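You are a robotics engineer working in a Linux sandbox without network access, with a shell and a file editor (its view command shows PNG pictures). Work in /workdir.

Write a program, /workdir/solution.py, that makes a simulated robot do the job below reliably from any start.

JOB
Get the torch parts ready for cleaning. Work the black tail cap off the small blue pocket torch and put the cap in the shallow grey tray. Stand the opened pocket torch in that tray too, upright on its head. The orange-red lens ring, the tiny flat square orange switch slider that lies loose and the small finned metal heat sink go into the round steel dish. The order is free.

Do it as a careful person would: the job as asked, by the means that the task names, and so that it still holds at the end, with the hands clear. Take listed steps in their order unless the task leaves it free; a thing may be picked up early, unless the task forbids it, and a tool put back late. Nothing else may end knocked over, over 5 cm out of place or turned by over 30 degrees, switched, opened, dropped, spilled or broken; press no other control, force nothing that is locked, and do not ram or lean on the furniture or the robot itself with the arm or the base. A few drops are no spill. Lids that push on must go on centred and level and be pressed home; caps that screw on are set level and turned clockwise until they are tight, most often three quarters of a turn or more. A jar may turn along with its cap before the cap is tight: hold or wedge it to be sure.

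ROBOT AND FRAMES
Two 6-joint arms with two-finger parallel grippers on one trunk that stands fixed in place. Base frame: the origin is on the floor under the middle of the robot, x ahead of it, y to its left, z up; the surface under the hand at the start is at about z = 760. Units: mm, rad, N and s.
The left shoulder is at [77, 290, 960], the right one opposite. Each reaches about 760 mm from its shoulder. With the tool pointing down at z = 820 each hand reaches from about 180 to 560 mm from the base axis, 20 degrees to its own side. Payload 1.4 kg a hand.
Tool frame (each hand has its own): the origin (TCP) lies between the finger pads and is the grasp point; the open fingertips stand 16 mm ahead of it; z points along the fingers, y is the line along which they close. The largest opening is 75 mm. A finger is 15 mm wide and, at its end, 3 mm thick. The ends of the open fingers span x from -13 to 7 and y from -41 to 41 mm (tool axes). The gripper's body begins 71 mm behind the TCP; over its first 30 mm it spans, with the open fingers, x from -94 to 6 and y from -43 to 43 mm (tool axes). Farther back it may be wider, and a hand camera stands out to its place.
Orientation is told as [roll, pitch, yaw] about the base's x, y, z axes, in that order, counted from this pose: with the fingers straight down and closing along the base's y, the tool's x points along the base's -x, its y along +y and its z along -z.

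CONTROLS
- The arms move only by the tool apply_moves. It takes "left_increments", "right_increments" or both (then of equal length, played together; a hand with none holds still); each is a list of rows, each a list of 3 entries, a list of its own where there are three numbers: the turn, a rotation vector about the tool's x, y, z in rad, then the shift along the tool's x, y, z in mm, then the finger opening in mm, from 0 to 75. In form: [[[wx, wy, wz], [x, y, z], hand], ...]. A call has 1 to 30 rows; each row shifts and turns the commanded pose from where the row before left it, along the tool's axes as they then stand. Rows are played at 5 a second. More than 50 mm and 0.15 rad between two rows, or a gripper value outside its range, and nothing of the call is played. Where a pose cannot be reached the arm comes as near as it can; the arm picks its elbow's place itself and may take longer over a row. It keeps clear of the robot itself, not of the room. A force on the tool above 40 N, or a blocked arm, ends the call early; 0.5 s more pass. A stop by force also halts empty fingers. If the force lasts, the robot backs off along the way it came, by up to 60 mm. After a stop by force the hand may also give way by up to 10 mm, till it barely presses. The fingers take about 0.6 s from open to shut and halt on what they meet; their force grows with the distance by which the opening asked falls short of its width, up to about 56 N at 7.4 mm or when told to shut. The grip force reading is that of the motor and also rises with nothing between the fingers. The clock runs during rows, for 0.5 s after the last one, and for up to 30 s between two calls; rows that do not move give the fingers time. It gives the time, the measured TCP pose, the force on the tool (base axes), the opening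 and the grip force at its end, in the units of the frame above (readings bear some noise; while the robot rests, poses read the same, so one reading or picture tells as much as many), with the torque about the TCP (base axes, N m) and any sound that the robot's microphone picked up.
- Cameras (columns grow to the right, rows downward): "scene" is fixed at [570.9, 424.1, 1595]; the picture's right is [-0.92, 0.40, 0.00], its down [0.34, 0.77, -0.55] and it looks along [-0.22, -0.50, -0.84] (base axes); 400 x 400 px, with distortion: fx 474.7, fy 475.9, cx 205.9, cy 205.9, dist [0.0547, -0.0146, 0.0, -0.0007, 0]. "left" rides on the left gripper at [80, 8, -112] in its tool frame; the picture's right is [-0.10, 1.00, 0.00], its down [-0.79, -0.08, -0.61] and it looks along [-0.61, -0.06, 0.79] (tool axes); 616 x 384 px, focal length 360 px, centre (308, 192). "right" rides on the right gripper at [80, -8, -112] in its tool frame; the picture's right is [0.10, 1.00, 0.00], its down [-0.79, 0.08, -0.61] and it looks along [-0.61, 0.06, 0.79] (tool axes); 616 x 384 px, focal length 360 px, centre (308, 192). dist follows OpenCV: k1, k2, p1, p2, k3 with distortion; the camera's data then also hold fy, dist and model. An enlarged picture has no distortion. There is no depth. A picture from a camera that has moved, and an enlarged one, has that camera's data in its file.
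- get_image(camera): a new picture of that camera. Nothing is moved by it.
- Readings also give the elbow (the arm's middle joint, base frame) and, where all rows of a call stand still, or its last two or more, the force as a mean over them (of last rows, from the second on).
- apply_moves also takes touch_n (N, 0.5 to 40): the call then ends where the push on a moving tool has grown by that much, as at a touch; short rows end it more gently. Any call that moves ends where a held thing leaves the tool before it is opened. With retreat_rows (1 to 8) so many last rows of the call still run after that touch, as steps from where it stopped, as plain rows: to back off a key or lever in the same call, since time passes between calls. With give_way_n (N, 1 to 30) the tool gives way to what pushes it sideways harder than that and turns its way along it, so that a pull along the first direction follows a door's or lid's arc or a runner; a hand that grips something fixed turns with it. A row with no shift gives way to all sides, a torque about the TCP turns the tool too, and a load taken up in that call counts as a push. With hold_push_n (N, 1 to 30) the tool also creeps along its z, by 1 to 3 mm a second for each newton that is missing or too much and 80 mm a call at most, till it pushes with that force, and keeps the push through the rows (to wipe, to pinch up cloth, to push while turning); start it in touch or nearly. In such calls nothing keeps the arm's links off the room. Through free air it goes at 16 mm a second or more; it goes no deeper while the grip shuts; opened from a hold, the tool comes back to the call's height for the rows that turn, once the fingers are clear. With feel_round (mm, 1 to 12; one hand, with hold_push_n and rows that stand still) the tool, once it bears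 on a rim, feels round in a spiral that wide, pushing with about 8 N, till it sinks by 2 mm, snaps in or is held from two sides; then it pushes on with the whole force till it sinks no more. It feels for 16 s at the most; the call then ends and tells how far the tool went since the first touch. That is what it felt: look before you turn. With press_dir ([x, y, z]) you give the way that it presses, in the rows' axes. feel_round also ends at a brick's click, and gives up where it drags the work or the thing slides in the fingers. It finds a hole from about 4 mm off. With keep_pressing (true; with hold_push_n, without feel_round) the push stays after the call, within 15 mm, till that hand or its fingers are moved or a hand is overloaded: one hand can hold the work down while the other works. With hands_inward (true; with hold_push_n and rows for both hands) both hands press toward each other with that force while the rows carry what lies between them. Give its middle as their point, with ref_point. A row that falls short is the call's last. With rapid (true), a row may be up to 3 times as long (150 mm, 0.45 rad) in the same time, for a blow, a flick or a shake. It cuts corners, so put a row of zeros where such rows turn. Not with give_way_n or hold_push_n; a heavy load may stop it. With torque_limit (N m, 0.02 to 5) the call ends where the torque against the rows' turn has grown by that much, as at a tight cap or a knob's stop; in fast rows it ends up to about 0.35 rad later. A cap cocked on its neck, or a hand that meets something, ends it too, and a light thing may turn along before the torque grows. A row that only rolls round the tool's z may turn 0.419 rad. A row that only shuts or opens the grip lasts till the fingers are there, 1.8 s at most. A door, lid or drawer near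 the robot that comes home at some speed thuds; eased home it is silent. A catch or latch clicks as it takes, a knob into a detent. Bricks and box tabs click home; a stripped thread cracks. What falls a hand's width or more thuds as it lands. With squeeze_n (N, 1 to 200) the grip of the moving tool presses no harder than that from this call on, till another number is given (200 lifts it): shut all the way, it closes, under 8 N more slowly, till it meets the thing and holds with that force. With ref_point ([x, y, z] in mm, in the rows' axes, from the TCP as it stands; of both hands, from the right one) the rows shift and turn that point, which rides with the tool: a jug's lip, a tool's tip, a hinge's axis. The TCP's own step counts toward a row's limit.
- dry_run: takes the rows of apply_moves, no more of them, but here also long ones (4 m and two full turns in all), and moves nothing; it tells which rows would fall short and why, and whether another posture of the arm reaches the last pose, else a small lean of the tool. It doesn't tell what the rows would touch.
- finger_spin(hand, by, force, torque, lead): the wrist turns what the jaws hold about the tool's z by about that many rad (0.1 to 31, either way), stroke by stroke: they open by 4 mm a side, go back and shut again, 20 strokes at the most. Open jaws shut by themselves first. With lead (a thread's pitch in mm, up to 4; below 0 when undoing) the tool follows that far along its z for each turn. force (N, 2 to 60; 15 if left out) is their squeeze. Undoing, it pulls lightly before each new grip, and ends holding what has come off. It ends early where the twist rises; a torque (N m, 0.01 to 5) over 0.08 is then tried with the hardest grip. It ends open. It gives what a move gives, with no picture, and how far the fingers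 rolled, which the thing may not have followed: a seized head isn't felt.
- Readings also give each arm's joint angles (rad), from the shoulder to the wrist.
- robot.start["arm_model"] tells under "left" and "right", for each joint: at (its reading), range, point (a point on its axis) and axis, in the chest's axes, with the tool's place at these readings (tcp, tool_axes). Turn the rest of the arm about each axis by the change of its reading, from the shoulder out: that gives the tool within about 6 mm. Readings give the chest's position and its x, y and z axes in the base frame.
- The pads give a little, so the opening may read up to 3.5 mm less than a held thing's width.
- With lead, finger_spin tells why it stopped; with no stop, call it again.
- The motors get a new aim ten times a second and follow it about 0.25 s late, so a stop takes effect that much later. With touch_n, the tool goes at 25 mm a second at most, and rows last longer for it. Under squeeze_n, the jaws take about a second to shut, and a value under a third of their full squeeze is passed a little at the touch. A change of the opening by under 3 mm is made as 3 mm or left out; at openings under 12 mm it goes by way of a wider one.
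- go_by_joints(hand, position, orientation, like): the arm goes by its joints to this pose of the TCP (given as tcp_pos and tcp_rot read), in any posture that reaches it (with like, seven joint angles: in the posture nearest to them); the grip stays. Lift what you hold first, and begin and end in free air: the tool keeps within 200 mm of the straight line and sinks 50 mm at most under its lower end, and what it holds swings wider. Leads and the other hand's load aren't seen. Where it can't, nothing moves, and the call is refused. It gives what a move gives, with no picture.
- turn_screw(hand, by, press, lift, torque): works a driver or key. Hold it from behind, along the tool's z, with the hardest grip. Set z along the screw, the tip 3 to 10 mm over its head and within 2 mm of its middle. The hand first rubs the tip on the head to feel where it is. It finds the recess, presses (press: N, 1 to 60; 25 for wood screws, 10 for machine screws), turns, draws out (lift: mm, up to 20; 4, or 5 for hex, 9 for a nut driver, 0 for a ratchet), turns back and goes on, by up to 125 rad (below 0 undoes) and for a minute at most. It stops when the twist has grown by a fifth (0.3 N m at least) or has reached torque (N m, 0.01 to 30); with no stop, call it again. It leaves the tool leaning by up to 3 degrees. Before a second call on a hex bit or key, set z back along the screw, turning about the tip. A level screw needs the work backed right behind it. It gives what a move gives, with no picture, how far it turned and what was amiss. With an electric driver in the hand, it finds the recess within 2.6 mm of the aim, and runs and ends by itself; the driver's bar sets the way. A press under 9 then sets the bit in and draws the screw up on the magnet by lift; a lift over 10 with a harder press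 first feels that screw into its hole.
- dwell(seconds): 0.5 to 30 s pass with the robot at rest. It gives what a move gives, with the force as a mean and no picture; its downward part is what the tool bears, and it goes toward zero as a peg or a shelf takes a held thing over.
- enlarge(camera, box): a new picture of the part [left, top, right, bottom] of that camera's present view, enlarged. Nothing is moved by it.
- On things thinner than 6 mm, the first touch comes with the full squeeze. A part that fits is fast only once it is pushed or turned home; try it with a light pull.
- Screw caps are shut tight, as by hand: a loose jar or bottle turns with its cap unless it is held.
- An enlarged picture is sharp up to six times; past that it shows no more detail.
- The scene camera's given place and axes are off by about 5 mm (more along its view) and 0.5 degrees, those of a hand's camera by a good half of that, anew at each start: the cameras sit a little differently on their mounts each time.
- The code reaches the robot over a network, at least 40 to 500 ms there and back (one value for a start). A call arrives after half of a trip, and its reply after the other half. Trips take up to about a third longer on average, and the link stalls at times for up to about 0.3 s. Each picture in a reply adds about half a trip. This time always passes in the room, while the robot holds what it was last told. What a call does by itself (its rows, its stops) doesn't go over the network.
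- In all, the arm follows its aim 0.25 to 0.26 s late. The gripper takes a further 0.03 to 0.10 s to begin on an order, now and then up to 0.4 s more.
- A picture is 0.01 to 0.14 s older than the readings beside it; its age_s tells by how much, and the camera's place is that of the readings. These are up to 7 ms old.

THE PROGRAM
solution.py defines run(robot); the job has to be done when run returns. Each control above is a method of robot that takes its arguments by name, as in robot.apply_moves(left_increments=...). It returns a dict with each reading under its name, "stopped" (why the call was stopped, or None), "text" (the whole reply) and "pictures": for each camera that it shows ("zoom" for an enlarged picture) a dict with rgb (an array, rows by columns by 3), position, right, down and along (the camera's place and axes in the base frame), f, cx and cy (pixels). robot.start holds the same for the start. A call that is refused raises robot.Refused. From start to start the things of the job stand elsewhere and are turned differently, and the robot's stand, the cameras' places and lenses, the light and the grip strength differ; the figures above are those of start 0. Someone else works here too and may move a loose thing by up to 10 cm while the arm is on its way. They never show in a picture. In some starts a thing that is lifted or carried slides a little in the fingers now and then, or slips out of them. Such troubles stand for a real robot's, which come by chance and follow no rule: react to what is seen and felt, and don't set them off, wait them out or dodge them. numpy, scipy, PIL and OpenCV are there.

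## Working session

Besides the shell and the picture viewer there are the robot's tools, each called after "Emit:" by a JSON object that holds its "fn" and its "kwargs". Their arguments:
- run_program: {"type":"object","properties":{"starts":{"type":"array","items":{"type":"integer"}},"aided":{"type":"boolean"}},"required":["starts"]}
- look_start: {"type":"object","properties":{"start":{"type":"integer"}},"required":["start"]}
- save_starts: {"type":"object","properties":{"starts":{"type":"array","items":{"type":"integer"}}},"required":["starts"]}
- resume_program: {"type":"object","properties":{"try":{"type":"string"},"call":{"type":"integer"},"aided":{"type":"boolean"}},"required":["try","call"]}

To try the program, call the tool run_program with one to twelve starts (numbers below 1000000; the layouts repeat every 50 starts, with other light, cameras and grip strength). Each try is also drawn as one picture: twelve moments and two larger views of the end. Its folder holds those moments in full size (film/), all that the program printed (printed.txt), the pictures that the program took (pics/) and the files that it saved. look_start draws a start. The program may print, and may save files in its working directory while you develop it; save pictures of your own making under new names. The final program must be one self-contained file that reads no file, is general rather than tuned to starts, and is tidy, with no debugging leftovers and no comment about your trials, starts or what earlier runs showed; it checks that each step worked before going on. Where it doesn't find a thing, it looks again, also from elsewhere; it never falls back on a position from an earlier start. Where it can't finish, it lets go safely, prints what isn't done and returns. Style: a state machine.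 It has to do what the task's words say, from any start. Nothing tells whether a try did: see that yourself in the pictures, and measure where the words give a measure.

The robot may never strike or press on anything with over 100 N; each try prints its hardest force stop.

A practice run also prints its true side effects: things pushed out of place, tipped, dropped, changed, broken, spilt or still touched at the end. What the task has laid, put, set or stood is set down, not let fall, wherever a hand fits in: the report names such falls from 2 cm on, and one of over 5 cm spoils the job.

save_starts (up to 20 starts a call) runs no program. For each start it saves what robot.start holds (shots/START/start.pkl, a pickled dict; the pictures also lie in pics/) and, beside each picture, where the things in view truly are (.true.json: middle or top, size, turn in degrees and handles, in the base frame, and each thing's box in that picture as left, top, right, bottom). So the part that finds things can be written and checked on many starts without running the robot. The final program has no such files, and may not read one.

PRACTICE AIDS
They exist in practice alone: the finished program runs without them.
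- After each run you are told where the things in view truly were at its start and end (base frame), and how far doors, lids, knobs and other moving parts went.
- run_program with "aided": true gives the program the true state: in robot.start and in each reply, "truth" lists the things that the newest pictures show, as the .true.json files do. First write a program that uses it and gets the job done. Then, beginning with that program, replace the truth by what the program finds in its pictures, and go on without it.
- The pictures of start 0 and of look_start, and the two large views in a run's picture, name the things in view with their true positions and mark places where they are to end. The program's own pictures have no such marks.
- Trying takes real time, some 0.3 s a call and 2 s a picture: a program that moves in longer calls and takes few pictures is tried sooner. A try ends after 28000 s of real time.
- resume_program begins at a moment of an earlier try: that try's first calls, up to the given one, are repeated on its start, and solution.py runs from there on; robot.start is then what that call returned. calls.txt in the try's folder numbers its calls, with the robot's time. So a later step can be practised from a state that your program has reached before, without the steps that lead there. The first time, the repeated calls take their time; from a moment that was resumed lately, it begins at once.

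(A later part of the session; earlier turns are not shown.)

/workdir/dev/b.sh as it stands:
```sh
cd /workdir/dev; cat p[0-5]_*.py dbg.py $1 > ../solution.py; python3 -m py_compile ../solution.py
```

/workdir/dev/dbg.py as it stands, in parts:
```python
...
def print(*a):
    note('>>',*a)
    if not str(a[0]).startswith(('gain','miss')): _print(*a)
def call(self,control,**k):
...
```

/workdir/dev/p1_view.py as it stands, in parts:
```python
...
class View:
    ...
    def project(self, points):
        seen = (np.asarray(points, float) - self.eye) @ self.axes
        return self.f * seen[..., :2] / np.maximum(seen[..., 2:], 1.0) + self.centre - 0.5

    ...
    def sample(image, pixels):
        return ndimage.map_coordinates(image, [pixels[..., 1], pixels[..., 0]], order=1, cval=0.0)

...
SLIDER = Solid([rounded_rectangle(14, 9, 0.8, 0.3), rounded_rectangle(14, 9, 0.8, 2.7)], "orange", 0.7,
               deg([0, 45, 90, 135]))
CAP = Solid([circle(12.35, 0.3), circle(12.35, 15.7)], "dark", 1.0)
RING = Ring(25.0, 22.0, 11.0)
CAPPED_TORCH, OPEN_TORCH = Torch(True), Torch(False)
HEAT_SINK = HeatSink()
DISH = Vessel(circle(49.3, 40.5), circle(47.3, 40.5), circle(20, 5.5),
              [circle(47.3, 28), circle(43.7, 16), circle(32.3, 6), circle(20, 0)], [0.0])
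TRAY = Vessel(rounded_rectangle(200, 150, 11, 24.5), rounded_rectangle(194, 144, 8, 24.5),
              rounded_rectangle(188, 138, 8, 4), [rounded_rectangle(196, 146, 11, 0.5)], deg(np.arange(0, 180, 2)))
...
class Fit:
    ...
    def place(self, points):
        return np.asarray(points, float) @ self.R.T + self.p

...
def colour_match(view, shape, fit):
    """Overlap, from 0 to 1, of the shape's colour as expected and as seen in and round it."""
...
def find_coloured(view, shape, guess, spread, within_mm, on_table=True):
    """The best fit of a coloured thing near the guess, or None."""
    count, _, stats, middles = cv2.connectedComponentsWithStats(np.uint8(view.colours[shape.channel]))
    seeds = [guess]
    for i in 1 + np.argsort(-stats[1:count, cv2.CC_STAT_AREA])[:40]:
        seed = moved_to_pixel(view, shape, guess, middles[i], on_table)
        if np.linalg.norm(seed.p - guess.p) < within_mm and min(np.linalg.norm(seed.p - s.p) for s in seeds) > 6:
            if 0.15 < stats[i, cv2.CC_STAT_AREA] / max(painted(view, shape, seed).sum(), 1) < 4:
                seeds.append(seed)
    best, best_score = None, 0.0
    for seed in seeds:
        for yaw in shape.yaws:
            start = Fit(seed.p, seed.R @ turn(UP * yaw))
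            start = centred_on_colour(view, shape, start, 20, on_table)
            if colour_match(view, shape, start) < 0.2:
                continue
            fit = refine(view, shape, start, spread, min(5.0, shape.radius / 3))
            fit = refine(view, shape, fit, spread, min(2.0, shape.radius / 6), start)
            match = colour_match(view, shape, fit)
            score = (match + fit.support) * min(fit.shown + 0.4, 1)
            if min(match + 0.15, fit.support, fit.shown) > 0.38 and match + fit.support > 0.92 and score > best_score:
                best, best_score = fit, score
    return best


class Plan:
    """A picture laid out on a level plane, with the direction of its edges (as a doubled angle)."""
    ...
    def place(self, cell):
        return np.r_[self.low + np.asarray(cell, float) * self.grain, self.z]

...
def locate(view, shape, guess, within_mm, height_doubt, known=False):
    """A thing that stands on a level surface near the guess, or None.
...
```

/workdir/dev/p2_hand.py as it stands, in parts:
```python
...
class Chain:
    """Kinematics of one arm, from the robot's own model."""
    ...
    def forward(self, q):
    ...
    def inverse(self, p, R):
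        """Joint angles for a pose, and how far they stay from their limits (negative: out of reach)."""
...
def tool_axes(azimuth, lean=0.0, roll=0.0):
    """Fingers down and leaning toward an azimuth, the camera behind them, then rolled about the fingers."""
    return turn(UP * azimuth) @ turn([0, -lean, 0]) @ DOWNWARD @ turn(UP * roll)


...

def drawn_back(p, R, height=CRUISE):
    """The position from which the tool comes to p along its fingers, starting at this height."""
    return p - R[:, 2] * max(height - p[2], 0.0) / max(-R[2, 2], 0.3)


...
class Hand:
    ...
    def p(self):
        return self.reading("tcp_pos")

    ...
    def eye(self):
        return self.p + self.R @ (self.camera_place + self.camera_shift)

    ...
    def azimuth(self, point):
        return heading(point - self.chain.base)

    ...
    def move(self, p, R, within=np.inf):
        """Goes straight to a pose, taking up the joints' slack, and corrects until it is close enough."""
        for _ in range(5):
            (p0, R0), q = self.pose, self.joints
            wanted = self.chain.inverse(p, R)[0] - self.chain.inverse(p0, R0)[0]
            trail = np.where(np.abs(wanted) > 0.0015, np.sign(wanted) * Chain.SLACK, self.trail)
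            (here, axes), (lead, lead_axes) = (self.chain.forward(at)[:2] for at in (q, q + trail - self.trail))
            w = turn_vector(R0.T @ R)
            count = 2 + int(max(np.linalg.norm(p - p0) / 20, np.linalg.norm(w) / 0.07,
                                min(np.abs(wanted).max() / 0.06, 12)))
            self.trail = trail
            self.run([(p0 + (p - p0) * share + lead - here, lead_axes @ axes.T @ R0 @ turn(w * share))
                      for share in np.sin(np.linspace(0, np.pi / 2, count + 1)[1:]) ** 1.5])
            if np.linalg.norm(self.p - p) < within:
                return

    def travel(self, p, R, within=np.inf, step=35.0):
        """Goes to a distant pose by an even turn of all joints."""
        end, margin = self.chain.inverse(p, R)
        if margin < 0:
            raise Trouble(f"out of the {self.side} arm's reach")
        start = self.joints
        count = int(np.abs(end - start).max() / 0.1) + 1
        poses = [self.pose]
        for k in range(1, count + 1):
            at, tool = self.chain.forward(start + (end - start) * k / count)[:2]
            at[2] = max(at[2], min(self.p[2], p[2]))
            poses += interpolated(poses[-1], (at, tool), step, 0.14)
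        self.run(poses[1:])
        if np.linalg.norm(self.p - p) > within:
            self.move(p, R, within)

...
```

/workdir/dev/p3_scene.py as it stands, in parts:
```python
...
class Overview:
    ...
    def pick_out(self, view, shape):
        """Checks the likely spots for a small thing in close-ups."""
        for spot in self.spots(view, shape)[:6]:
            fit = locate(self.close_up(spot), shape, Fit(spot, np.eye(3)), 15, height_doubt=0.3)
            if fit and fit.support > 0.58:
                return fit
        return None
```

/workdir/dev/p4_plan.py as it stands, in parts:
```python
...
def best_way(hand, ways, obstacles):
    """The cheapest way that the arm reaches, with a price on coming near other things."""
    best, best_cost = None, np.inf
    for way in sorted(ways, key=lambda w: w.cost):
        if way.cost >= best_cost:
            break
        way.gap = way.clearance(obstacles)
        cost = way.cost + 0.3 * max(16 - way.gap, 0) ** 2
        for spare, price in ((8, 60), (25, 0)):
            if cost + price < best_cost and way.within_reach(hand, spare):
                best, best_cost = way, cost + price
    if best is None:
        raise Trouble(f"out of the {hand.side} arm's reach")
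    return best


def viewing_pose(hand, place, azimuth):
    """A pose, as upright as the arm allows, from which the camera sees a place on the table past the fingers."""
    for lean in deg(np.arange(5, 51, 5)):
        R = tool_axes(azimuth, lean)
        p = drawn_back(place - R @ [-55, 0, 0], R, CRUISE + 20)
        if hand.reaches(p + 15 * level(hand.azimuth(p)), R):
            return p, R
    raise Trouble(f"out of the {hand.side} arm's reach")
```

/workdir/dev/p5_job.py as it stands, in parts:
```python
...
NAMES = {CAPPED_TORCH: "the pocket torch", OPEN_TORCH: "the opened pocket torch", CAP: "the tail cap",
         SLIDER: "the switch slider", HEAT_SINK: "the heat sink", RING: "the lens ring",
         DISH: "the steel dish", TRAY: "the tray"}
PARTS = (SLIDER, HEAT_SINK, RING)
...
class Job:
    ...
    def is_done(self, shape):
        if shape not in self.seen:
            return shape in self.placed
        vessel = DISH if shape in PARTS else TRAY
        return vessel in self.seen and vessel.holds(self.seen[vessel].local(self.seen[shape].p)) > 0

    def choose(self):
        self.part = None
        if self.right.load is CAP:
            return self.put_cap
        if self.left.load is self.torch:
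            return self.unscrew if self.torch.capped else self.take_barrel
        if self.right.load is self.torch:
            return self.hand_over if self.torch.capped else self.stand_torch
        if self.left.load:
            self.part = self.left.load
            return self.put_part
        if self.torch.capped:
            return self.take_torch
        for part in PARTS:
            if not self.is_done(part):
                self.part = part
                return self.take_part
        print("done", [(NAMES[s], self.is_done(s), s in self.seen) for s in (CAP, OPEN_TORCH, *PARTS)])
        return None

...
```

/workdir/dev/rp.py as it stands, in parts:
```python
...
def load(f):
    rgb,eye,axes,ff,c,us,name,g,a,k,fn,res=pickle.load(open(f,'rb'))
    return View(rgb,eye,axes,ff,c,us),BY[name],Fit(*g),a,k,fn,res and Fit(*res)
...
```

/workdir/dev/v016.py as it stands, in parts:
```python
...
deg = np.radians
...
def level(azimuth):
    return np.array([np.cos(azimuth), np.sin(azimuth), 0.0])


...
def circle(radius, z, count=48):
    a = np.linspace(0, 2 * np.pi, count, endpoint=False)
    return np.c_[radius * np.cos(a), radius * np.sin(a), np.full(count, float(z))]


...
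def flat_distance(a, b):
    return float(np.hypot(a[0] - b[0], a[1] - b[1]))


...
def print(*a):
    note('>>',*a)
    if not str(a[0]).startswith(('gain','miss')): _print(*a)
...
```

```bash
cd /workdir/dev; cat > t4.py <<'E'
from sysid import *
L=pickle.load(open('/workdir/runs/016_start8/log.pkl','rb'))
for n in range(239,250):
    c,k,r=L[n-1]
    if 'left_increments' in k: print(n,r['left_joint angles'],r['left_force'],[np.round(x[1],0).tolist() for x in k['left_increments'][:3]])
st=pickle.load(open('/workdir/shots/10/start.pkl','rb'));ch=Chain(st['arm_model']['left'],np.array(st['chest position'],float));print(ch.limits.T)
for az in (-40,50):
  for lean in (10,15,25,35):
    print(az,lean,[ch.inverse(np.array([406,299.9,z]),tool_axes(deg(az),deg(lean))) for z in (776,)])
# force readings against the elbow angle, all free moves
rows=[]
for f in glob.glob('/workdir/runs/016_*/log.pkl'):
    for c,k,r in pickle.load(open(f,'rb')):
        for h in ('left','right'):
            if h+'_increments' in k and 'hold_push_n' not in k: rows.append((r[h+'_joint angles'][3],np.linalg.norm(r[h+'_force'])))
rows=np.array(rows)
for a in np.arange(.2,1.5,.1):
    m=(rows[:,0]>=a)&(rows[:,0]<a+.1)
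    if m.any(): print(round(a,1),m.sum(),np.percentile(rows[m,1],[50,90,100]))
E
python3 t4.py; grep -n "way\|see" ../runs/016_start10/trace.txt | sed -n '/^[0-9]*:15[0-8] /p' | cut -c1-200
```

```text
239 [0.33, 0.618, 0.0, 1.702, 0.583, 1.689, 0.452] [3.9, -1.2, -3.1] [[-14.0, -4.0, -23.0], [-5.0, -0.0, -15.0], [-2.0, -0.0, -6.0]]
240 [0.36, 0.417, 0.0, 1.651, 0.84, 1.695, 0.478] [0.0, 0.6, -2.4] [[0.0, 0.0, -12.0], [-0.0, -0.0, -20.0], [0.0, -0.0, -22.0]]
241 [0.178, 0.801, 0.0, 0.899, 1.236, 1.574, 0.007] [-12.2, 1.9, -3.4] [[-15.0, 2.0, -1.0], [-14.0, 4.0, -0.0], [-14.0, 5.0, -0.0]]
243 [0.168, 1.189, 0.0, 0.503, 1.093, 1.569, -0.014] [-0.9, -0.5, -0.5] [[-17.0, 1.0, 18.0], [-15.0, 1.0, 19.0], [-13.0, 1.0, 20.0]]
245 [0.173, 1.292, 0.0, 0.403, 1.127, 1.567, 0.0] [-17.8, 3.8, -0.4] [[3.0, -5.0, 6.0], [1.0, -1.0, 10.0], [0.0, -1.0, 8.0]]
246 [0.171, 1.328, 0.0, 0.442, 1.148, 1.569, 0.0] [12.0, -1.3, -1.5] [[-8.0, 6.0, 1.0], [-3.0, 1.0, 0.0]]
248 [0.169, 1.087, 0.0, 0.391, 1.325, 1.567, -0.002] [-10.3, 2.0, -2.8] [[-4.0, -0.0, -24.0], [-0.0, -0.0, -19.0], [-0.0, -0.0, -22.0]]
249 [0.148, 1.126, 0.0, 0.426, 1.309, 1.566, -0.009] [0.0, 1.3, -0.8] [[9.0, 27.0, -16.0], [11.0, 25.0, -15.0], [13.0, 25.0, -14.0]]
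[[-2.58 -1.54  0.03 -1.54  0.03 -2.06]
 [ 3.02  2.06  3.05  1.54  3.11  2.06]]
-40 10 [(array([ 0.03,  0.54,  1.98,  0.48,  1.46, -0.67]), 1.0566969035559253)]
-40 15 [(array([-0.  ,  0.5 ,  2.06,  0.38,  1.4 , -0.68]), 0.9924167929090513)]
-40 25 [(array([-0.06,  0.42,  2.21,  0.18,  1.28, -0.71]), 0.8420054204535035)]
-40 35 [(array([-0.13,  0.38,  2.35, -0.03,  1.14, -0.73]), 0.7057691659934351)]
50 10 [(array([-0.03,  0.54,  1.98,  0.5 ,  1.7 ,  0.83]), 1.0364977688602153)]
50 15 [(array([0.  , 0.5 , 2.05, 0.42, 1.77, 0.86]), 1.0042555717057708)]
50 25 [(array([0.07, 0.44, 2.17, 0.26, 1.92, 0.9 ]), 0.8805059288827737)]
50 35 [(array([0.15, 0.41, 2.28, 0.1 , 2.08, 0.93]), 0.7719191121193432)]
0.2 1 [1.85 1.85 1.85]
0.3 3 [ 5.29  9.74 10.86]
0.4 5 [ 8.82 15.79 18.21]
0.5 4 [ 4.97  9.77 10.96]
0.6 20 [ 8.03 13.46 16.87]
0.7 44 [ 5.69 12.28 17.14]
0.8 60 [ 6.57 12.89 15.73]
0.9 79 [ 5.68 10.14 14.46]
1.0 34 [ 4.6  10.9  13.43]
1.1 36 [ 6.55 11.79 14.75]
1.2 16 [ 2.76  9.56 10.76]
1.3 18 [ 2.82 10.16 10.64]
1.4 41 [2.47 6.61 8.67]
165:155  see tray (array([ 447.4, -172. ,  760. ]), 'd', array([ -57.6, -132. ,    0. ]), array([0., 0.]), 110, 0.54)
166:155  see dish (array([554.2, 126.8, 760. ]), 'd', array([ 49.2, 166.8,   0. ]), array([0., 0.]), 0, 0.78)
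167:155  see ring (array([400.3,   2.9, 760. ]), 'd', array([-104.7,   42.9,   -0. ]), array([0., 0.]), 0, 0.86)
168:155  see torch (array([ 444.2, -137.7,  759.9]), 'd', array([-60.8, -97.7,  -0.1]), array([0., 0.]), 0, 0.92)
169:156  see sink (array([406.2, 299.9, 760. ]), 'd', array([  4.2, -14.1,   0. ]), array([0., 0.]), 140, 0.69)
170:157  see cap (array([ 461.3, -218.2,  759.9]), 'd', array([-0.7, -0.2, -0.1]), array([-0.1, -0. ]), -1, 0.89)
171:158  see slider (array([693.3,  53.2, 760. ]), 'd', array([0.3, 3.2, 0. ]), array([-0., -0.]), 95, 0.69)
```

```bash
cd /workdir/dev; cat >> rp.py <<'E'
TN={SLIDER:'switch cap',HEAT_SINK:'used heat sink',CAP:'torch tail cap',RING:'lens ring',DISH:'steel dish',TRAY:'parts tray',CAPPED_TORCH:'pocket torch',OPEN_TORCH:'pocket torch'}
_L={}
def log(d):
    if d not in _L: _L[d]=pickle.load(open(d+'/log.pkl','rb'))
    return _L[d]
def truth(d,n,name):
    for c,k,r in log(d)[:n][::-1]:
        for t in r.get('truth') or []:
            if t['name']==name and 'centre' in t: return t
E
python3 - <<'E'
import pickle
L=pickle.load(open('/workdir/runs/016_start10/log.pkl','rb'))
print([ (c,len(r.get('truth') or [])) for c,k,r in L[10:30]]);print(L[12][2]['truth'][:2] if L[12][2].get('truth') else L[12][2].keys())
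E
cat > t5.py <<'E'
from rp import *
rows={};ims=[]
for f in sorted(glob.glob('/workdir/runs/01[46]_*/dbg/*_s[li]*.pkl')+glob.glob('/workdir/runs/01[46]_*/dbg/*_cap.pkl')):
    v,sh,g,a,k,fn,res=load(f)
    if v.eye[2]<1200 or res is None: continue
    d=f.split('/dbg')[0];n=int(f.split('/')[-1][:3]);t=truth(d,n,TN[sh])
    ok=t is not None and flat_distance(t['centre'],res.p)<30
    key=(d[-2:],NAMES[sh][-6:],tuple(np.round(res.p[:2]/12)))
    if key in rows: continue
    r=locate(v,sh,g,*a,**k)
    if r is None: continue
    ring=v.sample(v.grey,v.project(r.place(np.vstack([circle(sh.radius+e,0) for e in (4,7,10)]))))
    rows[key]=(NAMES[sh][-6:],ok,t and int(t['centre'][2]),round(float(r.support),2),round(float(colour_match(v,sh,r)),2) if sh.channel!='any' else 0,np.percentile(ring,[20,50,80]).astype(int).tolist(),r.p[:2].astype(int).tolist())
for r in sorted(rows.values(),key=lambda r:(r[0],r[1],r[3])): print(*r)
E
python3 t5.py
```

```text
[('enlarge', 7), ('enlarge', 7), ('enlarge', 7), ('apply_moves', 16), ('enlarge', 16), ('apply_moves', 16), ('apply_moves', 16), ('enlarge', 16), ('apply_moves', 16), ('apply_moves', 16), ('enlarge', 16), ('apply_moves', 16), ('apply_moves', 16), ('apply_moves', 16), ('enlarge', 16), ('apply_moves', 16), ('enlarge', 16), ('apply_moves', 16), ('enlarge', 16), ('apply_moves', 16)]
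[{'name': 'pocket torch', 'centre': [602.0, -39.0, 798.0], 'size': [35.0, 35.0, 76.0], 'yaw': -151.0, 'tilt': 0, 'foot_top_z': [760.0, 836.0]}, {'name': 'parts tray', 'top': [451.0, -179.0, 764.0], 'size': [194.0, 144.0], 'yaw': -69.0}]
il cap True 772 0.85 0.92 [31, 143, 150] [444, -237]
il cap True 772 0.86 0.94 [56, 138, 145] [551, -170]
il cap True 772 0.87 0.96 [24, 127, 135] [461, -218]
il cap True 772 0.88 0.92 [19, 94, 100] [557, -408]
il cap True 772 0.92 0.95 [37, 141, 149] [447, -302]
il cap True 772 0.93 0.86 [130, 141, 147] [480, -202]
il cap True 772 0.94 0.91 [17, 99, 105] [423, -289]
il cap True 772 0.96 0.96 [34, 143, 150] [410, -216]
il cap True 772 0.99 0.91 [15, 92, 97] [509, -292]
il cap True 772 1.0 0.89 [21, 90, 97] [471, -331]
slider False 768 0.44 0.54 [89, 136, 152] [731, -83]
slider False 768 0.45 0.55 [111, 142, 154] [736, -69]
slider False 768 0.46 0.57 [106, 139, 150] [734, -77]
slider False 768 0.48 0.48 [3, 4, 69] [715, 5]
slider False 768 0.48 0.48 [3, 4, 68] [715, 5]
slider False 768 0.48 0.53 [113, 145, 156] [738, -63]
slider False 768 0.49 0.53 [113, 145, 156] [737, -63]
slider False 768 0.49 0.46 [2, 19, 37] [628, 37]
slider False 768 0.51 0.48 [3, 4, 40] [717, 18]
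slider False 768 0.51 0.48 [2, 19, 38] [695, 50]
slider False 768 0.51 0.48 [4, 5, 40] [698, 20]
slider False 768 0.52 0.47 [3, 4, 40] [715, 15]
slider False 768 0.52 0.46 [2, 18, 37] [648, 35]
slider False 768 0.54 0.4 [6, 22, 50] [710, -77]
slider False 768 0.55 0.38 [2, 18, 32] [696, -11]
slider False 768 0.55 0.4 [3, 21, 47] [688, -10]
slider False 768 0.69 0.42 [4, 20, 50] [693, 53]
slider True 768 0.42 0.65 [55, 88, 154] [566, 208]
slider True 768 0.45 0.7 [59, 136, 163] [615, -21]
slider True 768 0.45 0.65 [32, 68, 114] [639, -2]
slider True 768 0.48 0.84 [61, 118, 165] [618, -17]
slider True 768 0.48 0.59 [38, 100, 118] [574, 92]
slider True 768 0.52 0.81 [65, 151, 175] [574, 206]
slider True 768 0.52 0.6 [106, 118, 135] [608, 210]
slider True 768 0.52 0.84 [124, 197, 212] [583, 21]
slider True 768 0.56 0.86 [168, 180, 192] [545, 229]
slider True 768 0.56 0.86 [59, 172, 190] [551, 231]
slider True 768 0.56 0.95 [80, 115, 140] [488, 266]
slider True 768 0.58 0.91 [76, 101, 134] [575, 123]
slider True 768 0.58 0.64 [30, 47, 71] [571, 117]
slider True 761 0.61 0.88 [157, 158, 159] [403, 114]
slider True 761 0.66 0.89 [157, 159, 160] [346, 80]
slider True 768 0.68 0.91 [54, 70, 74] [569, 116]
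slider True 761 0.68 0.92 [154, 156, 157] [561, 134]
slider True 761 0.68 0.91 [137, 139, 144] [649, 126]
slider True 761 0.69 0.86 [85, 139, 142] [324, 308]
slider True 761 0.73 0.88 [158, 159, 160] [484, 256]
slider True 761 0.76 0.91 [155, 156, 157] [550, 226]
slider True 761 0.82 0.91 [18, 154, 158] [410, 42]
slider True 761 0.93 0.92 [151, 153, 155] [488, 316]
slider True 761 0.94 0.92 [158, 159, 160] [383, 124]
slider True 761 0.94 0.95 [153, 155, 157] [323, 56]
slider True 761 0.94 0.93 [140, 143, 147] [635, 125]
t sink True 766 0.68 0 [83, 140, 146] [406, 299]
t sink True 766 0.72 0 [118, 142, 146] [411, 261]
t sink True 766 0.73 0 [133, 143, 150] [396, 221]
t sink True 766 0.75 0 [116, 149, 154] [441, 170]
t sink True 766 0.76 0 [140, 145, 151] [430, 276]
t sink True 766 0.77 0 [148, 159, 167] [594, 112]
t sink True 766 0.77 0 [84, 142, 149] [481, 104]
t sink True 766 0.78 0 [141, 146, 150] [622, 278]
t sink True 766 0.78 0 [126, 142, 150] [360, 360]
t sink True 766 0.8 0 [105, 145, 151] [519, 352]
t sink True 766 0.81 0 [131, 144, 169] [506, 364]
t sink True 766 0.81 0 [56, 156, 189] [492, 283]
```

```bash
cd /workdir/dev; python3 - <<'E'
s=open('p1_view.py').read()
old=s[s.index("            match = colour_match(view, shape, fit)\n"):s.index("    return best\n\n\nclass Plan")]
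s=s.replace(old,'''            match = colour_match(view, shape, fit)
            plausible = min(match + 0.15, fit.support, fit.shown) > 0.38
            fit.support = (fit.support + match) / 2
            score = fit.support * min(fit.shown + 0.4, 1)
            if plausible and fit.support > 0.46 and score > best_score:
                best, best_score = fit, score
''')
open('p1_view.py','w').write(s)
s=open('p3_scene.py').read()
s=s.replace("fit.support > 0.58","fit.support > 0.62")
open('p3_scene.py','w').write(s)
s=open('p4_plan.py').read()
s=s.replace("((8, 60), (25, 0))","((12, 80), (28, 18), (45, 0))").replace("p + 15 * level(hand.azimuth(p))","p + 35 * level(hand.azimuth(p))")
open('p4_plan.py','w').write(s)
s=open('p2_hand.py').read()
s=s.replace('''        count = int(np.abs(end - start).max() / 0.1) + 1
        poses = [self.pose]
        for k in range(1, count + 1):
            at, tool = self.chain.forward(start + (end - start) * k / count)[:2]
''','''        poses = [self.pose]
        for share in eased(int(np.abs(end - start).max() / 0.08) + 2):
            at, tool = self.chain.forward(start + (end - start) * share)[:2]
''')
s=s.replace("for share in np.sin(np.linspace(0, np.pi / 2, count + 1)[1:]) ** 1.5])","for share in eased(count)])")
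s=s.replace('''def drawn_back(''','''def eased(count):
    """Shares of a way, up to the whole of it, in steps that start and end gently."""
    return np.sin(np.linspace(0, np.pi / 2, count + 1)[1:]) ** 1.7


def drawn_back(''')
open('p2_hand.py','w').write(s)
s=open('p5_job.py').read()
s=s.replace('''        print("done", [(NAMES[s], self.is_done(s), s in self.seen) for s in (CAP, OPEN_TORCH, *PARTS)])
''','')
open('p5_job.py','w').write(s)
s=open('dbg.py').read()
s=s.replace("    if not str(a[0]).startswith(('gain','miss')): _print(*a)","    if not str(a[0]).startswith(('gain','miss')): _print(' '.join(map(str,a))[:90])")
open('dbg.py','w').write(s)
E
sh b.sh
```

```text
(no output)
```

Emit:
{"fn": "run_program", "kwargs": {"starts": [11,12,13,14,15,16,17,18,19,20], "aided": true}}

```text
start 11: the program ran to its end; ended at 430 s after 270 calls; force stops 0; side effects: none; picture: runs/017_start11/film.png
truly, at the start (base frame, mm): pocket torch middle [564.0, -82.0, 798.0], turned 92.0 degrees; parts tray top [530.0, -244.0, 764.0], turned 108.0 degrees; lens ring middle [468.0, 157.0, 765.0], turned 79.0 degrees; steel dish middle [655.0, 157.0, 781.0], turned -52.0 degrees; switch cap middle [512.0, 185.0, 761.0], turned 71.0 degrees; used heat sink middle [517.0, 304.0, 766.0], turned 176.0 degrees; torch tail cap middle [564.0, -82.0, 844.0], turned 92.0 degrees; parts tray middle [530.0, -244.0, 772.0], turned 108.0 degrees
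truly, at the end (base frame, mm): pocket torch middle [540.0, -281.0, 802.0], turned 69.0 degrees; parts tray top [530.0, -244.0, 764.0], turned 108.0 degrees; lens ring middle [659.0, 147.0, 785.0], turned 83.0 degrees; steel dish middle [669.0, 147.0, 781.0], turned -55.0 degrees; used heat sink middle [674.0, 143.0, 775.0], turned 164.0 degrees; pocket torch switch middle [554.0, -287.0, 806.0], slid to -0.0 (shut 0.0, open 6.0); torch tail cap middle [503.0, -196.0, 772.0], turned 84.0 degrees; parts tray middle [530.0, -244.0, 772.0], turned 108.0 degrees
truly, parts that move: volume knob turns from 0 (shut) to 270 (open) degrees: 70 at the start, 70 to 70 on the way, 70 at the end; bass knob turns from -135 (shut) to 135 (open) degrees: -0 at the start, -0 to -0 on the way, -0 at the end; treble knob turns from -135 (shut) to 135 (open) degrees: 50 at the start, 50 to 50 on the way, 50 at the end; red clip jaw turns from 0 (shut) to 14 (open) degrees: -0 at the start, -0 to -0 on the way, -0 at the end; pocket torch switch slides from 0 (shut) to 6 (open) mm: -0 at the start, -0 to -0 on the way, -0 at the end; cell tester sliding contact slides from 0 (shut) to 12 (open) mm: 0 at the start, 0 to 0 on the way, 0 at the end

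start 12: the program ran to its end; ended at 435 s after 316 calls; force stops 0; side effects: none; picture: runs/017_start12/film.png
truly, at the start (base frame, mm): pocket torch middle [467.0, -78.0, 798.0], turned 162.0 degrees; parts tray top [444.0, -226.0, 764.0], turned 7.0 degrees; lens ring middle [469.0, 40.0, 765.0], turned -38.0 degrees; steel dish middle [515.0, 201.0, 781.0], turned 29.0 degrees; switch cap middle [420.0, 99.0, 761.0], turned -25.0 degrees; used heat sink middle [611.0, 226.0, 766.0], turned 158.0 degrees; torch tail cap middle [467.0, -78.0, 844.0], turned 162.0 degrees; pocket torch switch middle [472.0, -64.0, 802.0], slid to -0.0 (shut 0.0, open 6.0); parts tray middle [444.0, -226.0, 772.0], turned 7.0 degrees
truly, at the end (base frame, mm): pocket torch middle [482.0, -223.0, 802.0], turned 142.0 degrees; parts tray top [444.0, -226.0, 764.0], turned 7.0 degrees; lens ring middle [518.0, 199.0, 785.0], turned -20.0 degrees; steel dish middle [515.0, 201.0, 781.0], turned 29.0 degrees; switch cap middle [527.0, 200.0, 768.0], turned -14.0 degrees; used heat sink middle [510.0, 205.0, 773.0], turned 166.0 degrees; torch tail cap middle [385.0, -231.0, 772.0], turned 142.0 degrees; parts tray middle [444.0, -226.0, 772.0], turned 7.0 degrees; sponge middle [520.0, 650.0, 776.0]
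truly, parts that move: pocket torch switch slides from 0 (shut) to 6 (open) mm: -0 at the start, -0 to -0 on the way, -0 at the end; volume knob turns from 0 (shut) to 270 (open) degrees: 70 at the start, 70 to 70 on the way, 70 at the end; bass knob turns from -135 (shut) to 135 (open) degrees: -0 at the start, -0 to -0 on the way, -0 at the end; treble knob turns from -135 (shut) to 135 (open) degrees: 50 at the start, 50 to 50 on the way, 50 at the end; red clip jaw turns from 0 (shut) to 14 (open) degrees: -0 at the start, -0 to -0 on the way, -0 at the end; cell tester sliding contact slides from 0 (shut) to 12 (open) mm: 0 at the start, 0 to 0 on the way, 0 at the end
take_part: the lens ring is not where it was

start 13: the program ran to its end; ended at 397 s after 276 calls; force stops 0; side effects: none; picture: runs/017_start13/film.png
truly, at the start (base frame, mm): pocket torch middle [394.0, -151.0, 798.0], turned 174.0 degrees; parts tray top [454.0, -400.0, 764.0], turned -13.0 degrees; lens ring middle [358.0, -4.0, 765.0], turned -33.0 degrees; steel dish middle [474.0, 21.0, 781.0], turned 156.0 degrees; switch cap middle [350.0, 202.0, 761.0], turned -15.0 degrees; used heat sink middle [467.0, 155.0, 766.0], turned 149.0 degrees; torch tail cap middle [394.0, -151.0, 844.0], turned 174.0 degrees; pocket torch switch middle [396.0, -136.0, 802.0], slid to -0.0 (shut 0.0, open 6.0); parts tray middle [454.0, -400.0, 772.0], turned -13.0 degrees; stylus middle [620.0, -401.0, 764.0], turned 75.0 degrees; torch reflector middle [711.0, -257.0, 777.0], turned -58.0 degrees
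truly, at the end (base frame, mm): pocket torch middle [412.0, -388.0, 802.0], turned 134.0 degrees; parts tray top [454.0, -400.0, 764.0], turned -13.0 degrees; lens ring middle [478.0, 14.0, 788.0], turned -5.0 degrees; steel dish middle [475.0, 19.0, 781.0], turned 156.0 degrees; used heat sink middle [478.0, 18.0, 775.0], turned 148.0 degrees; pocket torch switch middle [423.0, -377.0, 806.0], slid to -0.0 (shut 0.0, open 6.0); parts tray middle [454.0, -400.0, 772.0], turned -13.0 degrees; torch tail cap middle [500.0, -408.0, 772.0], turned 130.0 degrees; stylus middle [620.0, -401.0, 764.0], turned 75.0 degrees
truly, parts that move: pocket torch switch slides from 0 (shut) to 6 (open) mm: -0 at the start, -0 to -0 on the way, -0 at the end; volume knob turns from 0 (shut) to 270 (open) degrees: 70 at the start, 70 to 70 on the way, 70 at the end; bass knob turns from -135 (shut) to 135 (open) degrees: -0 at the start, -0 to -0 on the way, -0 at the end; treble knob turns from -135 (shut) to 135 (open) degrees: 50 at the start, 50 to 50 on the way, 50 at the end; red clip jaw turns from 0 (shut) to 14 (open) degrees: -0 at the start, -0 to -0 on the way, -0 at the end

start 14: the program ran to its end; ended at 368 s after 292 calls; force stops 0; side effects: none; picture: runs/017_start14/film.png
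truly, at the start (base frame, mm): pocket torch middle [444.0, -108.0, 798.0], turned -100.0 degrees; parts tray top [545.0, -241.0, 764.0], turned -165.0 degrees; lens ring middle [515.0, -93.0, 765.0], turned -56.0 degrees; steel dish middle [603.0, 70.0, 781.0], turned 138.0 degrees; switch cap middle [542.0, 220.0, 761.0], turned 176.0 degrees; used heat sink middle [431.0, 207.0, 766.0], turned -17.0 degrees; torch tail cap middle [444.0, -108.0, 844.0], turned -100.0 degrees; pocket torch switch middle [429.0, -105.0, 802.0], slid to -0.0 (shut 0.0, open 6.0); parts tray middle [545.0, -241.0, 772.0], turned -165.0 degrees
truly, at the end (base frame, mm): pocket torch middle [596.0, -235.0, 802.0], turned -119.0 degrees; lens ring middle [612.0, 62.0, 784.0], turned -47.0 degrees; steel dish middle [618.0, 63.0, 781.0], turned 136.0 degrees; used heat sink middle [628.0, 57.0, 776.0], turned -24.0 degrees; torch tail cap middle [501.0, -255.0, 772.0], turned -118.0 degrees; parts tray middle [545.0, -241.0, 772.0], turned -165.0 degrees
truly, parts that move: pocket torch switch slides from 0 (shut) to 6 (open) mm: -0 at the start, -0 to -0 on the way, -0 at the end; volume knob turns from 0 (shut) to 270 (open) degrees: 70 at the start, 70 to 70 on the way, 70 at the end; bass knob turns from -135 (shut) to 135 (open) degrees: -0 at the start, -0 to -0 on the way, -0 at the end; treble knob turns from -135 (shut) to 135 (open) degrees: 50 at the start, 50 to 50 on the way, 50 at the end; red clip jaw turns from 0 (shut) to 14 (open) degrees: -0 at the start, -0 to -0 on the way, -0 at the end; small black clip jaw turns from 0 (shut) to 14 (open) degrees: -0 at the start, -0 to -0 on the way, -0 at the end; cell tester sliding contact slides from 0 (shut) to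 12 (open) mm: 0 at the start, 0 to 0 on the way, 0 at the end
take_part: the lens ring is not where it was

start 15: the program ran to its end; ended at 326 s after 227 calls; force stops 0; side effects: slider cap on the floor; picture: runs/017_start15/film.png
truly, at the start (base frame, mm): pocket torch middle [616.0, -211.0, 798.0], turned 151.0 degrees; parts tray top [468.0, -264.0, 764.0], turned -5.0 degrees; lens ring middle [386.0, -39.0, 765.0], turned -36.0 degrees; steel dish middle [613.0, 122.0, 781.0], turned -179.0 degrees; switch cap middle [453.0, 54.0, 761.0], turned -120.0 degrees; used heat sink middle [561.0, 268.0, 766.0], turned 7.0 degrees; parts tray middle [468.0, -264.0, 772.0], turned -5.0 degrees; torch tail cap middle [616.0, -211.0, 844.0], turned 151.0 degrees; pocket torch switch middle [623.0, -198.0, 802.0], slid to -0.0 (shut 0.0, open 6.0)
truly, at the end (base frame, mm): pocket torch middle [432.0, -257.0, 802.0], turned 148.0 degrees; parts tray top [468.0, -263.0, 764.0], turned -4.0 degrees; lens ring middle [386.0, -39.0, 765.0], turned -36.0 degrees; steel dish middle [613.0, 122.0, 781.0], turned -179.0 degrees; switch cap middle [276.0, 501.0, 7.0], turned -127.0 degrees; used heat sink middle [561.0, 268.0, 766.0], turned 7.0 degrees; parts tray middle [468.0, -263.0, 772.0], turned -4.0 degrees; torch tail cap middle [511.0, -262.0, 772.0], turned 148.0 degrees
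truly, parts that move: pocket torch switch slides from 0 (shut) to 6 (open) mm: -0 at the start, -0 to -0 on the way, -0 at the end; red clip jaw turns from 0 (shut) to 14 (open) degrees: -0 at the start, -0 to -0 on the way, -0 at the end; volume knob turns from 0 (shut) to 270 (open) degrees: 70 at the start, 70 to 70 on the way, 70 at the end; bass knob turns from -135 (shut) to 135 (open) degrees: -0 at the start, -0 to -0 on the way, -0 at the end; treble knob turns from -135 (shut) to 135 (open) degrees: 50 at the start, 50 to 50 on the way, 50 at the end; cell tester sliding contact slides from 0 (shut) to 12 (open) mm: 0 at the start, 0 to 0 on the way, 0 at the end
put_part: the steel dish is not where it was
put_part: the steel dish is not where it was
put_part: the left arm was stopped: stopped in row 8 (left hand): the held thing left the 
take_part: the switch slider is not to be seen

start 16: the program ran to its end; ended at 324 s after 249 calls; force stops 0; side effects: none; picture: runs/017_start16/film.png
truly, at the start (base frame, mm): pocket torch middle [523.0, -14.0, 798.0], turned 164.0 degrees; parts tray top [478.0, -221.0, 764.0], turned -15.0 degrees; lens ring middle [439.0, 23.0, 765.0], turned -26.0 degrees; steel dish middle [601.0, 132.0, 781.0], turned -96.0 degrees; switch cap middle [371.0, 235.0, 761.0], turned -138.0 degrees; used heat sink middle [420.0, 166.0, 766.0], turned 33.0 degrees; torch tail cap middle [523.0, -14.0, 844.0], turned 164.0 degrees; parts tray middle [478.0, -221.0, 772.0], turned -15.0 degrees; pocket torch switch middle [527.0, 0.0, 802.0], slid to -0.0 (shut 0.0, open 6.0); treble knob middle [699.0, 152.0, 771.0], turned to 50.0 degrees (shut -135.0, open 135.0)
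truly, at the end (base frame, mm): pocket torch middle [444.0, -210.0, 802.0], turned 145.0 degrees; parts tray top [478.0, -219.0, 764.0], turned -15.0 degrees; lens ring middle [618.0, 125.0, 788.0], turned 0.0 degrees; steel dish middle [605.0, 129.0, 781.0], turned -97.0 degrees; used heat sink middle [609.0, 129.0, 776.0], turned 74.0 degrees; parts tray middle [478.0, -219.0, 772.0], turned -15.0 degrees; torch tail cap middle [526.0, -233.0, 772.0], turned 137.0 degrees
truly, parts that move: pocket torch switch slides from 0 (shut) to 6 (open) mm: -0 at the start, -0 to -0 on the way, -0 at the end; treble knob turns from -135 (shut) to 135 (open) degrees: 50 at the start, 50 to 50 on the way, 50 at the end; volume knob turns from 0 (shut) to 270 (open) degrees: 70 at the start, 70 to 70 on the way, 70 at the end; bass knob turns from -135 (shut) to 135 (open) degrees: -0 at the start, -0 to -0 on the way, -0 at the end; red clip jaw turns from 0 (shut) to 14 (open) degrees: -0 at the start, -0 to -0 on the way, -0 at the end; cell tester sliding contact slides from 0 (shut) to 12 (open) mm: 0 at the start, 0 to 0 on the way, 0 at the end; small black clip jaw turns from 0 (shut) to 14 (open) degrees: -0 at the start, -0 to -0 on the way, -0 at the end

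start 17: the program ran to its end; ended at 120 s after 86 calls; force stops 0; side effects: pocket torch tipped; picture: runs/017_start17/film.png
truly, at the start (base frame, mm): pocket torch middle [474.0, -90.0, 798.0], turned 106.0 degrees; parts tray top [503.0, -250.0, 764.0], turned -176.0 degrees; lens ring middle [535.0, 9.0, 765.0], turned 93.0 degrees; steel dish middle [608.0, 173.0, 781.0], turned 41.0 degrees; switch cap middle [551.0, 70.0, 761.0], turned 135.0 degrees; used heat sink middle [606.0, 314.0, 766.0], turned 86.0 degrees; torch tail cap middle [474.0, -90.0, 844.0], turned 106.0 degrees; parts tray middle [503.0, -250.0, 772.0], turned -176.0 degrees
truly, at the end (base frame, mm): pocket torch middle [505.0, -6.0, 776.0], turned -68.0 degrees; parts tray top [503.0, -250.0, 764.0], turned -176.0 degrees; lens ring middle [503.0, 54.0, 765.0], turned 78.0 degrees; steel dish middle [608.0, 173.0, 781.0], turned 41.0 degrees; switch cap middle [551.0, 70.0, 761.0], turned 135.0 degrees; used heat sink middle [606.0, 314.0, 766.0], turned 86.0 degrees; parts tray middle [503.0, -250.0, 772.0], turned -176.0 degrees; pocket torch switch middle [511.0, -6.0, 790.0], slid to 0.0 (shut 0.0, open 6.0); torch tail cap middle [548.0, 12.0, 773.0], turned -68.0 degrees
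truly, parts that move: pocket torch switch slides from 0 (shut) to 6 (open) mm: -0 at the start, -0 to -0 on the way, 0 at the end; volume knob turns from 0 (shut) to 270 (open) degrees: 70 at the start, 70 to 70 on the way, 70 at the end; bass knob turns from -135 (shut) to 135 (open) degrees: -0 at the start, -0 to -0 on the way, -0 at the end; red clip jaw turns from 0 (shut) to 14 (open) degrees: -0 at the start, -0 to -0 on the way, -0 at the end; treble knob turns from -135 (shut) to 135 (open) degrees: 50 at the start, 50 to 50 on the way, 50 at the end
take_torch: the right arm was stopped: stopped in row 5 (right hand): the held thing left 
take_torch: the pocket torch is not to be seen
take_torch: the pocket torch is not to be seen
take_torch: the pocket torch is not to be seen

start 18: the program ran to its end; ended at 139 s after 152 calls; force stops 0; side effects: pocket torch tipped; picture: runs/017_start18/film.png
truly, at the start (base frame, mm): pocket torch middle [571.0, -127.0, 798.0], turned -87.0 degrees; parts tray top [394.0, -312.0, 764.0], turned 65.0 degrees; lens ring middle [402.0, 88.0, 765.0], turned 0.0 degrees; steel dish middle [546.0, 167.0, 781.0], turned 65.0 degrees; switch cap middle [418.0, -16.0, 761.0], turned -19.0 degrees; used heat sink middle [480.0, 294.0, 766.0], turned 130.0 degrees; parts tray middle [394.0, -312.0, 772.0], turned 65.0 degrees; torch tail cap middle [571.0, -127.0, 844.0], turned -87.0 degrees; pocket torch switch middle [556.0, -128.0, 802.0], slid to -0.0 (shut 0.0, open 6.0); treble knob middle [649.0, 102.0, 771.0], turned to 50.0 degrees (shut -135.0, open 135.0); stylus middle [620.0, -351.0, 764.0], turned 75.0 degrees; bass knob middle [654.0, 83.0, 771.0], turned to -0.0 degrees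 (shut -135.0, open 135.0)
truly, at the end (base frame, mm): pocket torch middle [545.0, -213.0, 776.0], turned 137.0 degrees; parts tray top [394.0, -312.0, 764.0], turned 65.0 degrees; lens ring middle [402.0, 88.0, 765.0], turned 0.0 degrees; steel dish middle [546.0, 167.0, 781.0], turned 65.0 degrees; switch cap middle [418.0, -16.0, 761.0], turned -19.0 degrees; used heat sink middle [480.0, 294.0, 766.0], turned 130.0 degrees; parts tray middle [394.0, -312.0, 772.0], turned 65.0 degrees; torch tail cap middle [514.0, -247.0, 773.0], turned 137.0 degrees; pocket torch switch middle [539.0, -215.0, 790.0], slid to 0.0 (shut 0.0, open 6.0)
truly, parts that move: pocket torch switch slides from 0 (shut) to 6 (open) mm: -0 at the start, -0 to -0 on the way, 0 at the end; treble knob turns from -135 (shut) to 135 (open) degrees: 50 at the start, 50 to 50 on the way, 50 at the end; bass knob turns from -135 (shut) to 135 (open) degrees: -0 at the start, -0 to -0 on the way, -0 at the end; red clip jaw turns from 0 (shut) to 14 (open) degrees: -0 at the start, -0 to -0 on the way, -0 at the end
take_torch: the right arm was stopped: stopped in row 5 (right hand): the held thing left 
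take_torch: the pocket torch is not to be seen
take_torch: the pocket torch is not to be seen
take_torch: the pocket torch is not to be seen

start 19: the program ran to its end; ended at 304 s after 202 calls; force stops 0; side effects: slider cap is still touched; picture: runs/017_start19/film.png
truly, at the start (base frame, mm): pocket torch middle [572.0, -144.0, 798.0], turned -20.0 degrees; parts tray top [528.0, -351.0, 764.0], turned 141.0 degrees; lens ring middle [475.0, -144.0, 765.0], turned -95.0 degrees; steel dish middle [636.0, 12.0, 781.0], turned 30.0 degrees; switch cap middle [578.0, 179.0, 761.0], turned -35.0 degrees; used heat sink middle [653.0, 171.0, 766.0], turned 136.0 degrees; torch tail cap middle [572.0, -144.0, 844.0], turned -20.0 degrees; pocket torch switch middle [567.0, -158.0, 802.0], slid to -0.0 (shut 0.0, open 6.0); parts tray middle [528.0, -351.0, 772.0], turned 141.0 degrees
truly, at the end (base frame, mm): pocket torch middle [573.0, -374.0, 802.0], turned -46.0 degrees; parts tray top [528.0, -351.0, 764.0], turned 141.0 degrees; lens ring middle [475.0, -144.0, 765.0], turned -95.0 degrees; steel dish middle [636.0, 12.0, 781.0], turned 30.0 degrees; switch cap middle [516.0, 74.0, 910.0], turned -25.0 degrees; used heat sink middle [653.0, 171.0, 766.0], turned 136.0 degrees; treble knob middle [749.0, 52.0, 771.0], turned to 50.0 degrees (shut -135.0, open 135.0); bass knob middle [754.0, 33.0, 771.0], turned to -0.0 degrees (shut -135.0, open 135.0); volume knob middle [758.0, 14.0, 771.0], turned to 70.0 degrees (shut 0.0, open 270.0); amplifier middle [807.0, 45.0, 770.0], turned 102.0 degrees; torch tail cap middle [500.0, -322.0, 772.0], turned -39.0 degrees; phone middle [801.0, -64.0, 764.0], turned -78.0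 degrees; parts tray middle [528.0, -351.0, 772.0], turned 141.0 degrees; pocket torch switch middle [562.0, -384.0, 806.0], slid to -0.0 (shut 0.0, open 6.0); amplifier power plug middle [863.0, 81.0, 770.0], turned 102.0 degrees; black test lead middle [900.0, -46.0, 765.0]
truly, parts that move: pocket torch switch slides from 0 (shut) to 6 (open) mm: -0 at the start, -0 to -0 on the way, -0 at the end; volume knob turns from 0 (shut) to 270 (open) degrees: 70 at the start, 70 to 70 on the way, 70 at the end; bass knob turns from -135 (shut) to 135 (open) degrees: -0 at the start, -0 to -0 on the way, -0 at the end; red clip jaw turns from 0 (shut) to 14 (open) degrees: -0 at the start, -0 to -0 on the way, -0 at the end; treble knob turns from -135 (shut) to 135 (open) degrees: 50 at the start, 50 to 50 on the way, 50 at the end; small black clip jaw turns from 0 (shut) to 14 (open) degrees: -0 at the start, -0 to -0 on the way, -0 at the end
put_part: the steel dish is not where it was
put_part: the steel dish is not where it was
put_part: the steel dish is not where it was
put_part: the steel dish is not where it was

start 20: the program ran to its end; ended at 383 s after 297 calls; force stops 0; side effects: none; picture: runs/017_start20/film.png
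truly, at the start (base frame, mm): pocket torch middle [615.0, -43.0, 798.0], turned 155.0 degrees; parts tray top [546.0, -179.0, 764.0], turned 175.0 degrees; lens ring middle [404.0, -19.0, 765.0], turned -95.0 degrees; steel dish middle [592.0, 94.0, 781.0], turned 102.0 degrees; switch cap middle [386.0, 136.0, 761.0], turned 166.0 degrees; used heat sink middle [376.0, 291.0, 766.0], turned -80.0 degrees; parts tray middle [546.0, -179.0, 772.0], turned 175.0 degrees; torch tail cap middle [615.0, -43.0, 844.0], turned 155.0 degrees; pocket torch switch middle [621.0, -29.0, 802.0], slid to -0.0 (shut 0.0, open 6.0)
truly, at the end (base frame, mm): pocket torch middle [601.0, -177.0, 802.0], turned 144.0 degrees; parts tray top [549.0, -187.0, 764.0], turned 175.0 degrees; lens ring middle [607.0, 78.0, 788.0], turned -75.0 degrees; steel dish middle [596.0, 86.0, 781.0], turned 97.0 degrees; used heat sink middle [597.0, 81.0, 775.0], turned -113.0 degrees; torch tail cap middle [514.0, -184.0, 772.0], turned 145.0 degrees; parts tray middle [549.0, -187.0, 772.0], turned 175.0 degrees
truly, parts that move: pocket torch switch slides from 0 (shut) to 6 (open) mm: -0 at the start, -0 to -0 on the way, -0 at the end; volume knob turns from 0 (shut) to 270 (open) degrees: 70 at the start, 70 to 70 on the way, 70 at the end; bass knob turns from -135 (shut) to 135 (open) degrees: -0 at the start, -0 to -0 on the way, -0 at the end; treble knob turns from -135 (shut) to 135 (open) degrees: 50 at the start, 50 to 50 on the way, 50 at the end; red clip jaw turns from 0 (shut) to 14 (open) degrees: -0 at the start, -0 to -0 on the way, -0 at the end; small black clip jaw turns from 0 (shut) to 14 (open) degrees: -0 at the start, -0 to -0 on the way, -0 at the end
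put_part: the steel dish is not where it was
```

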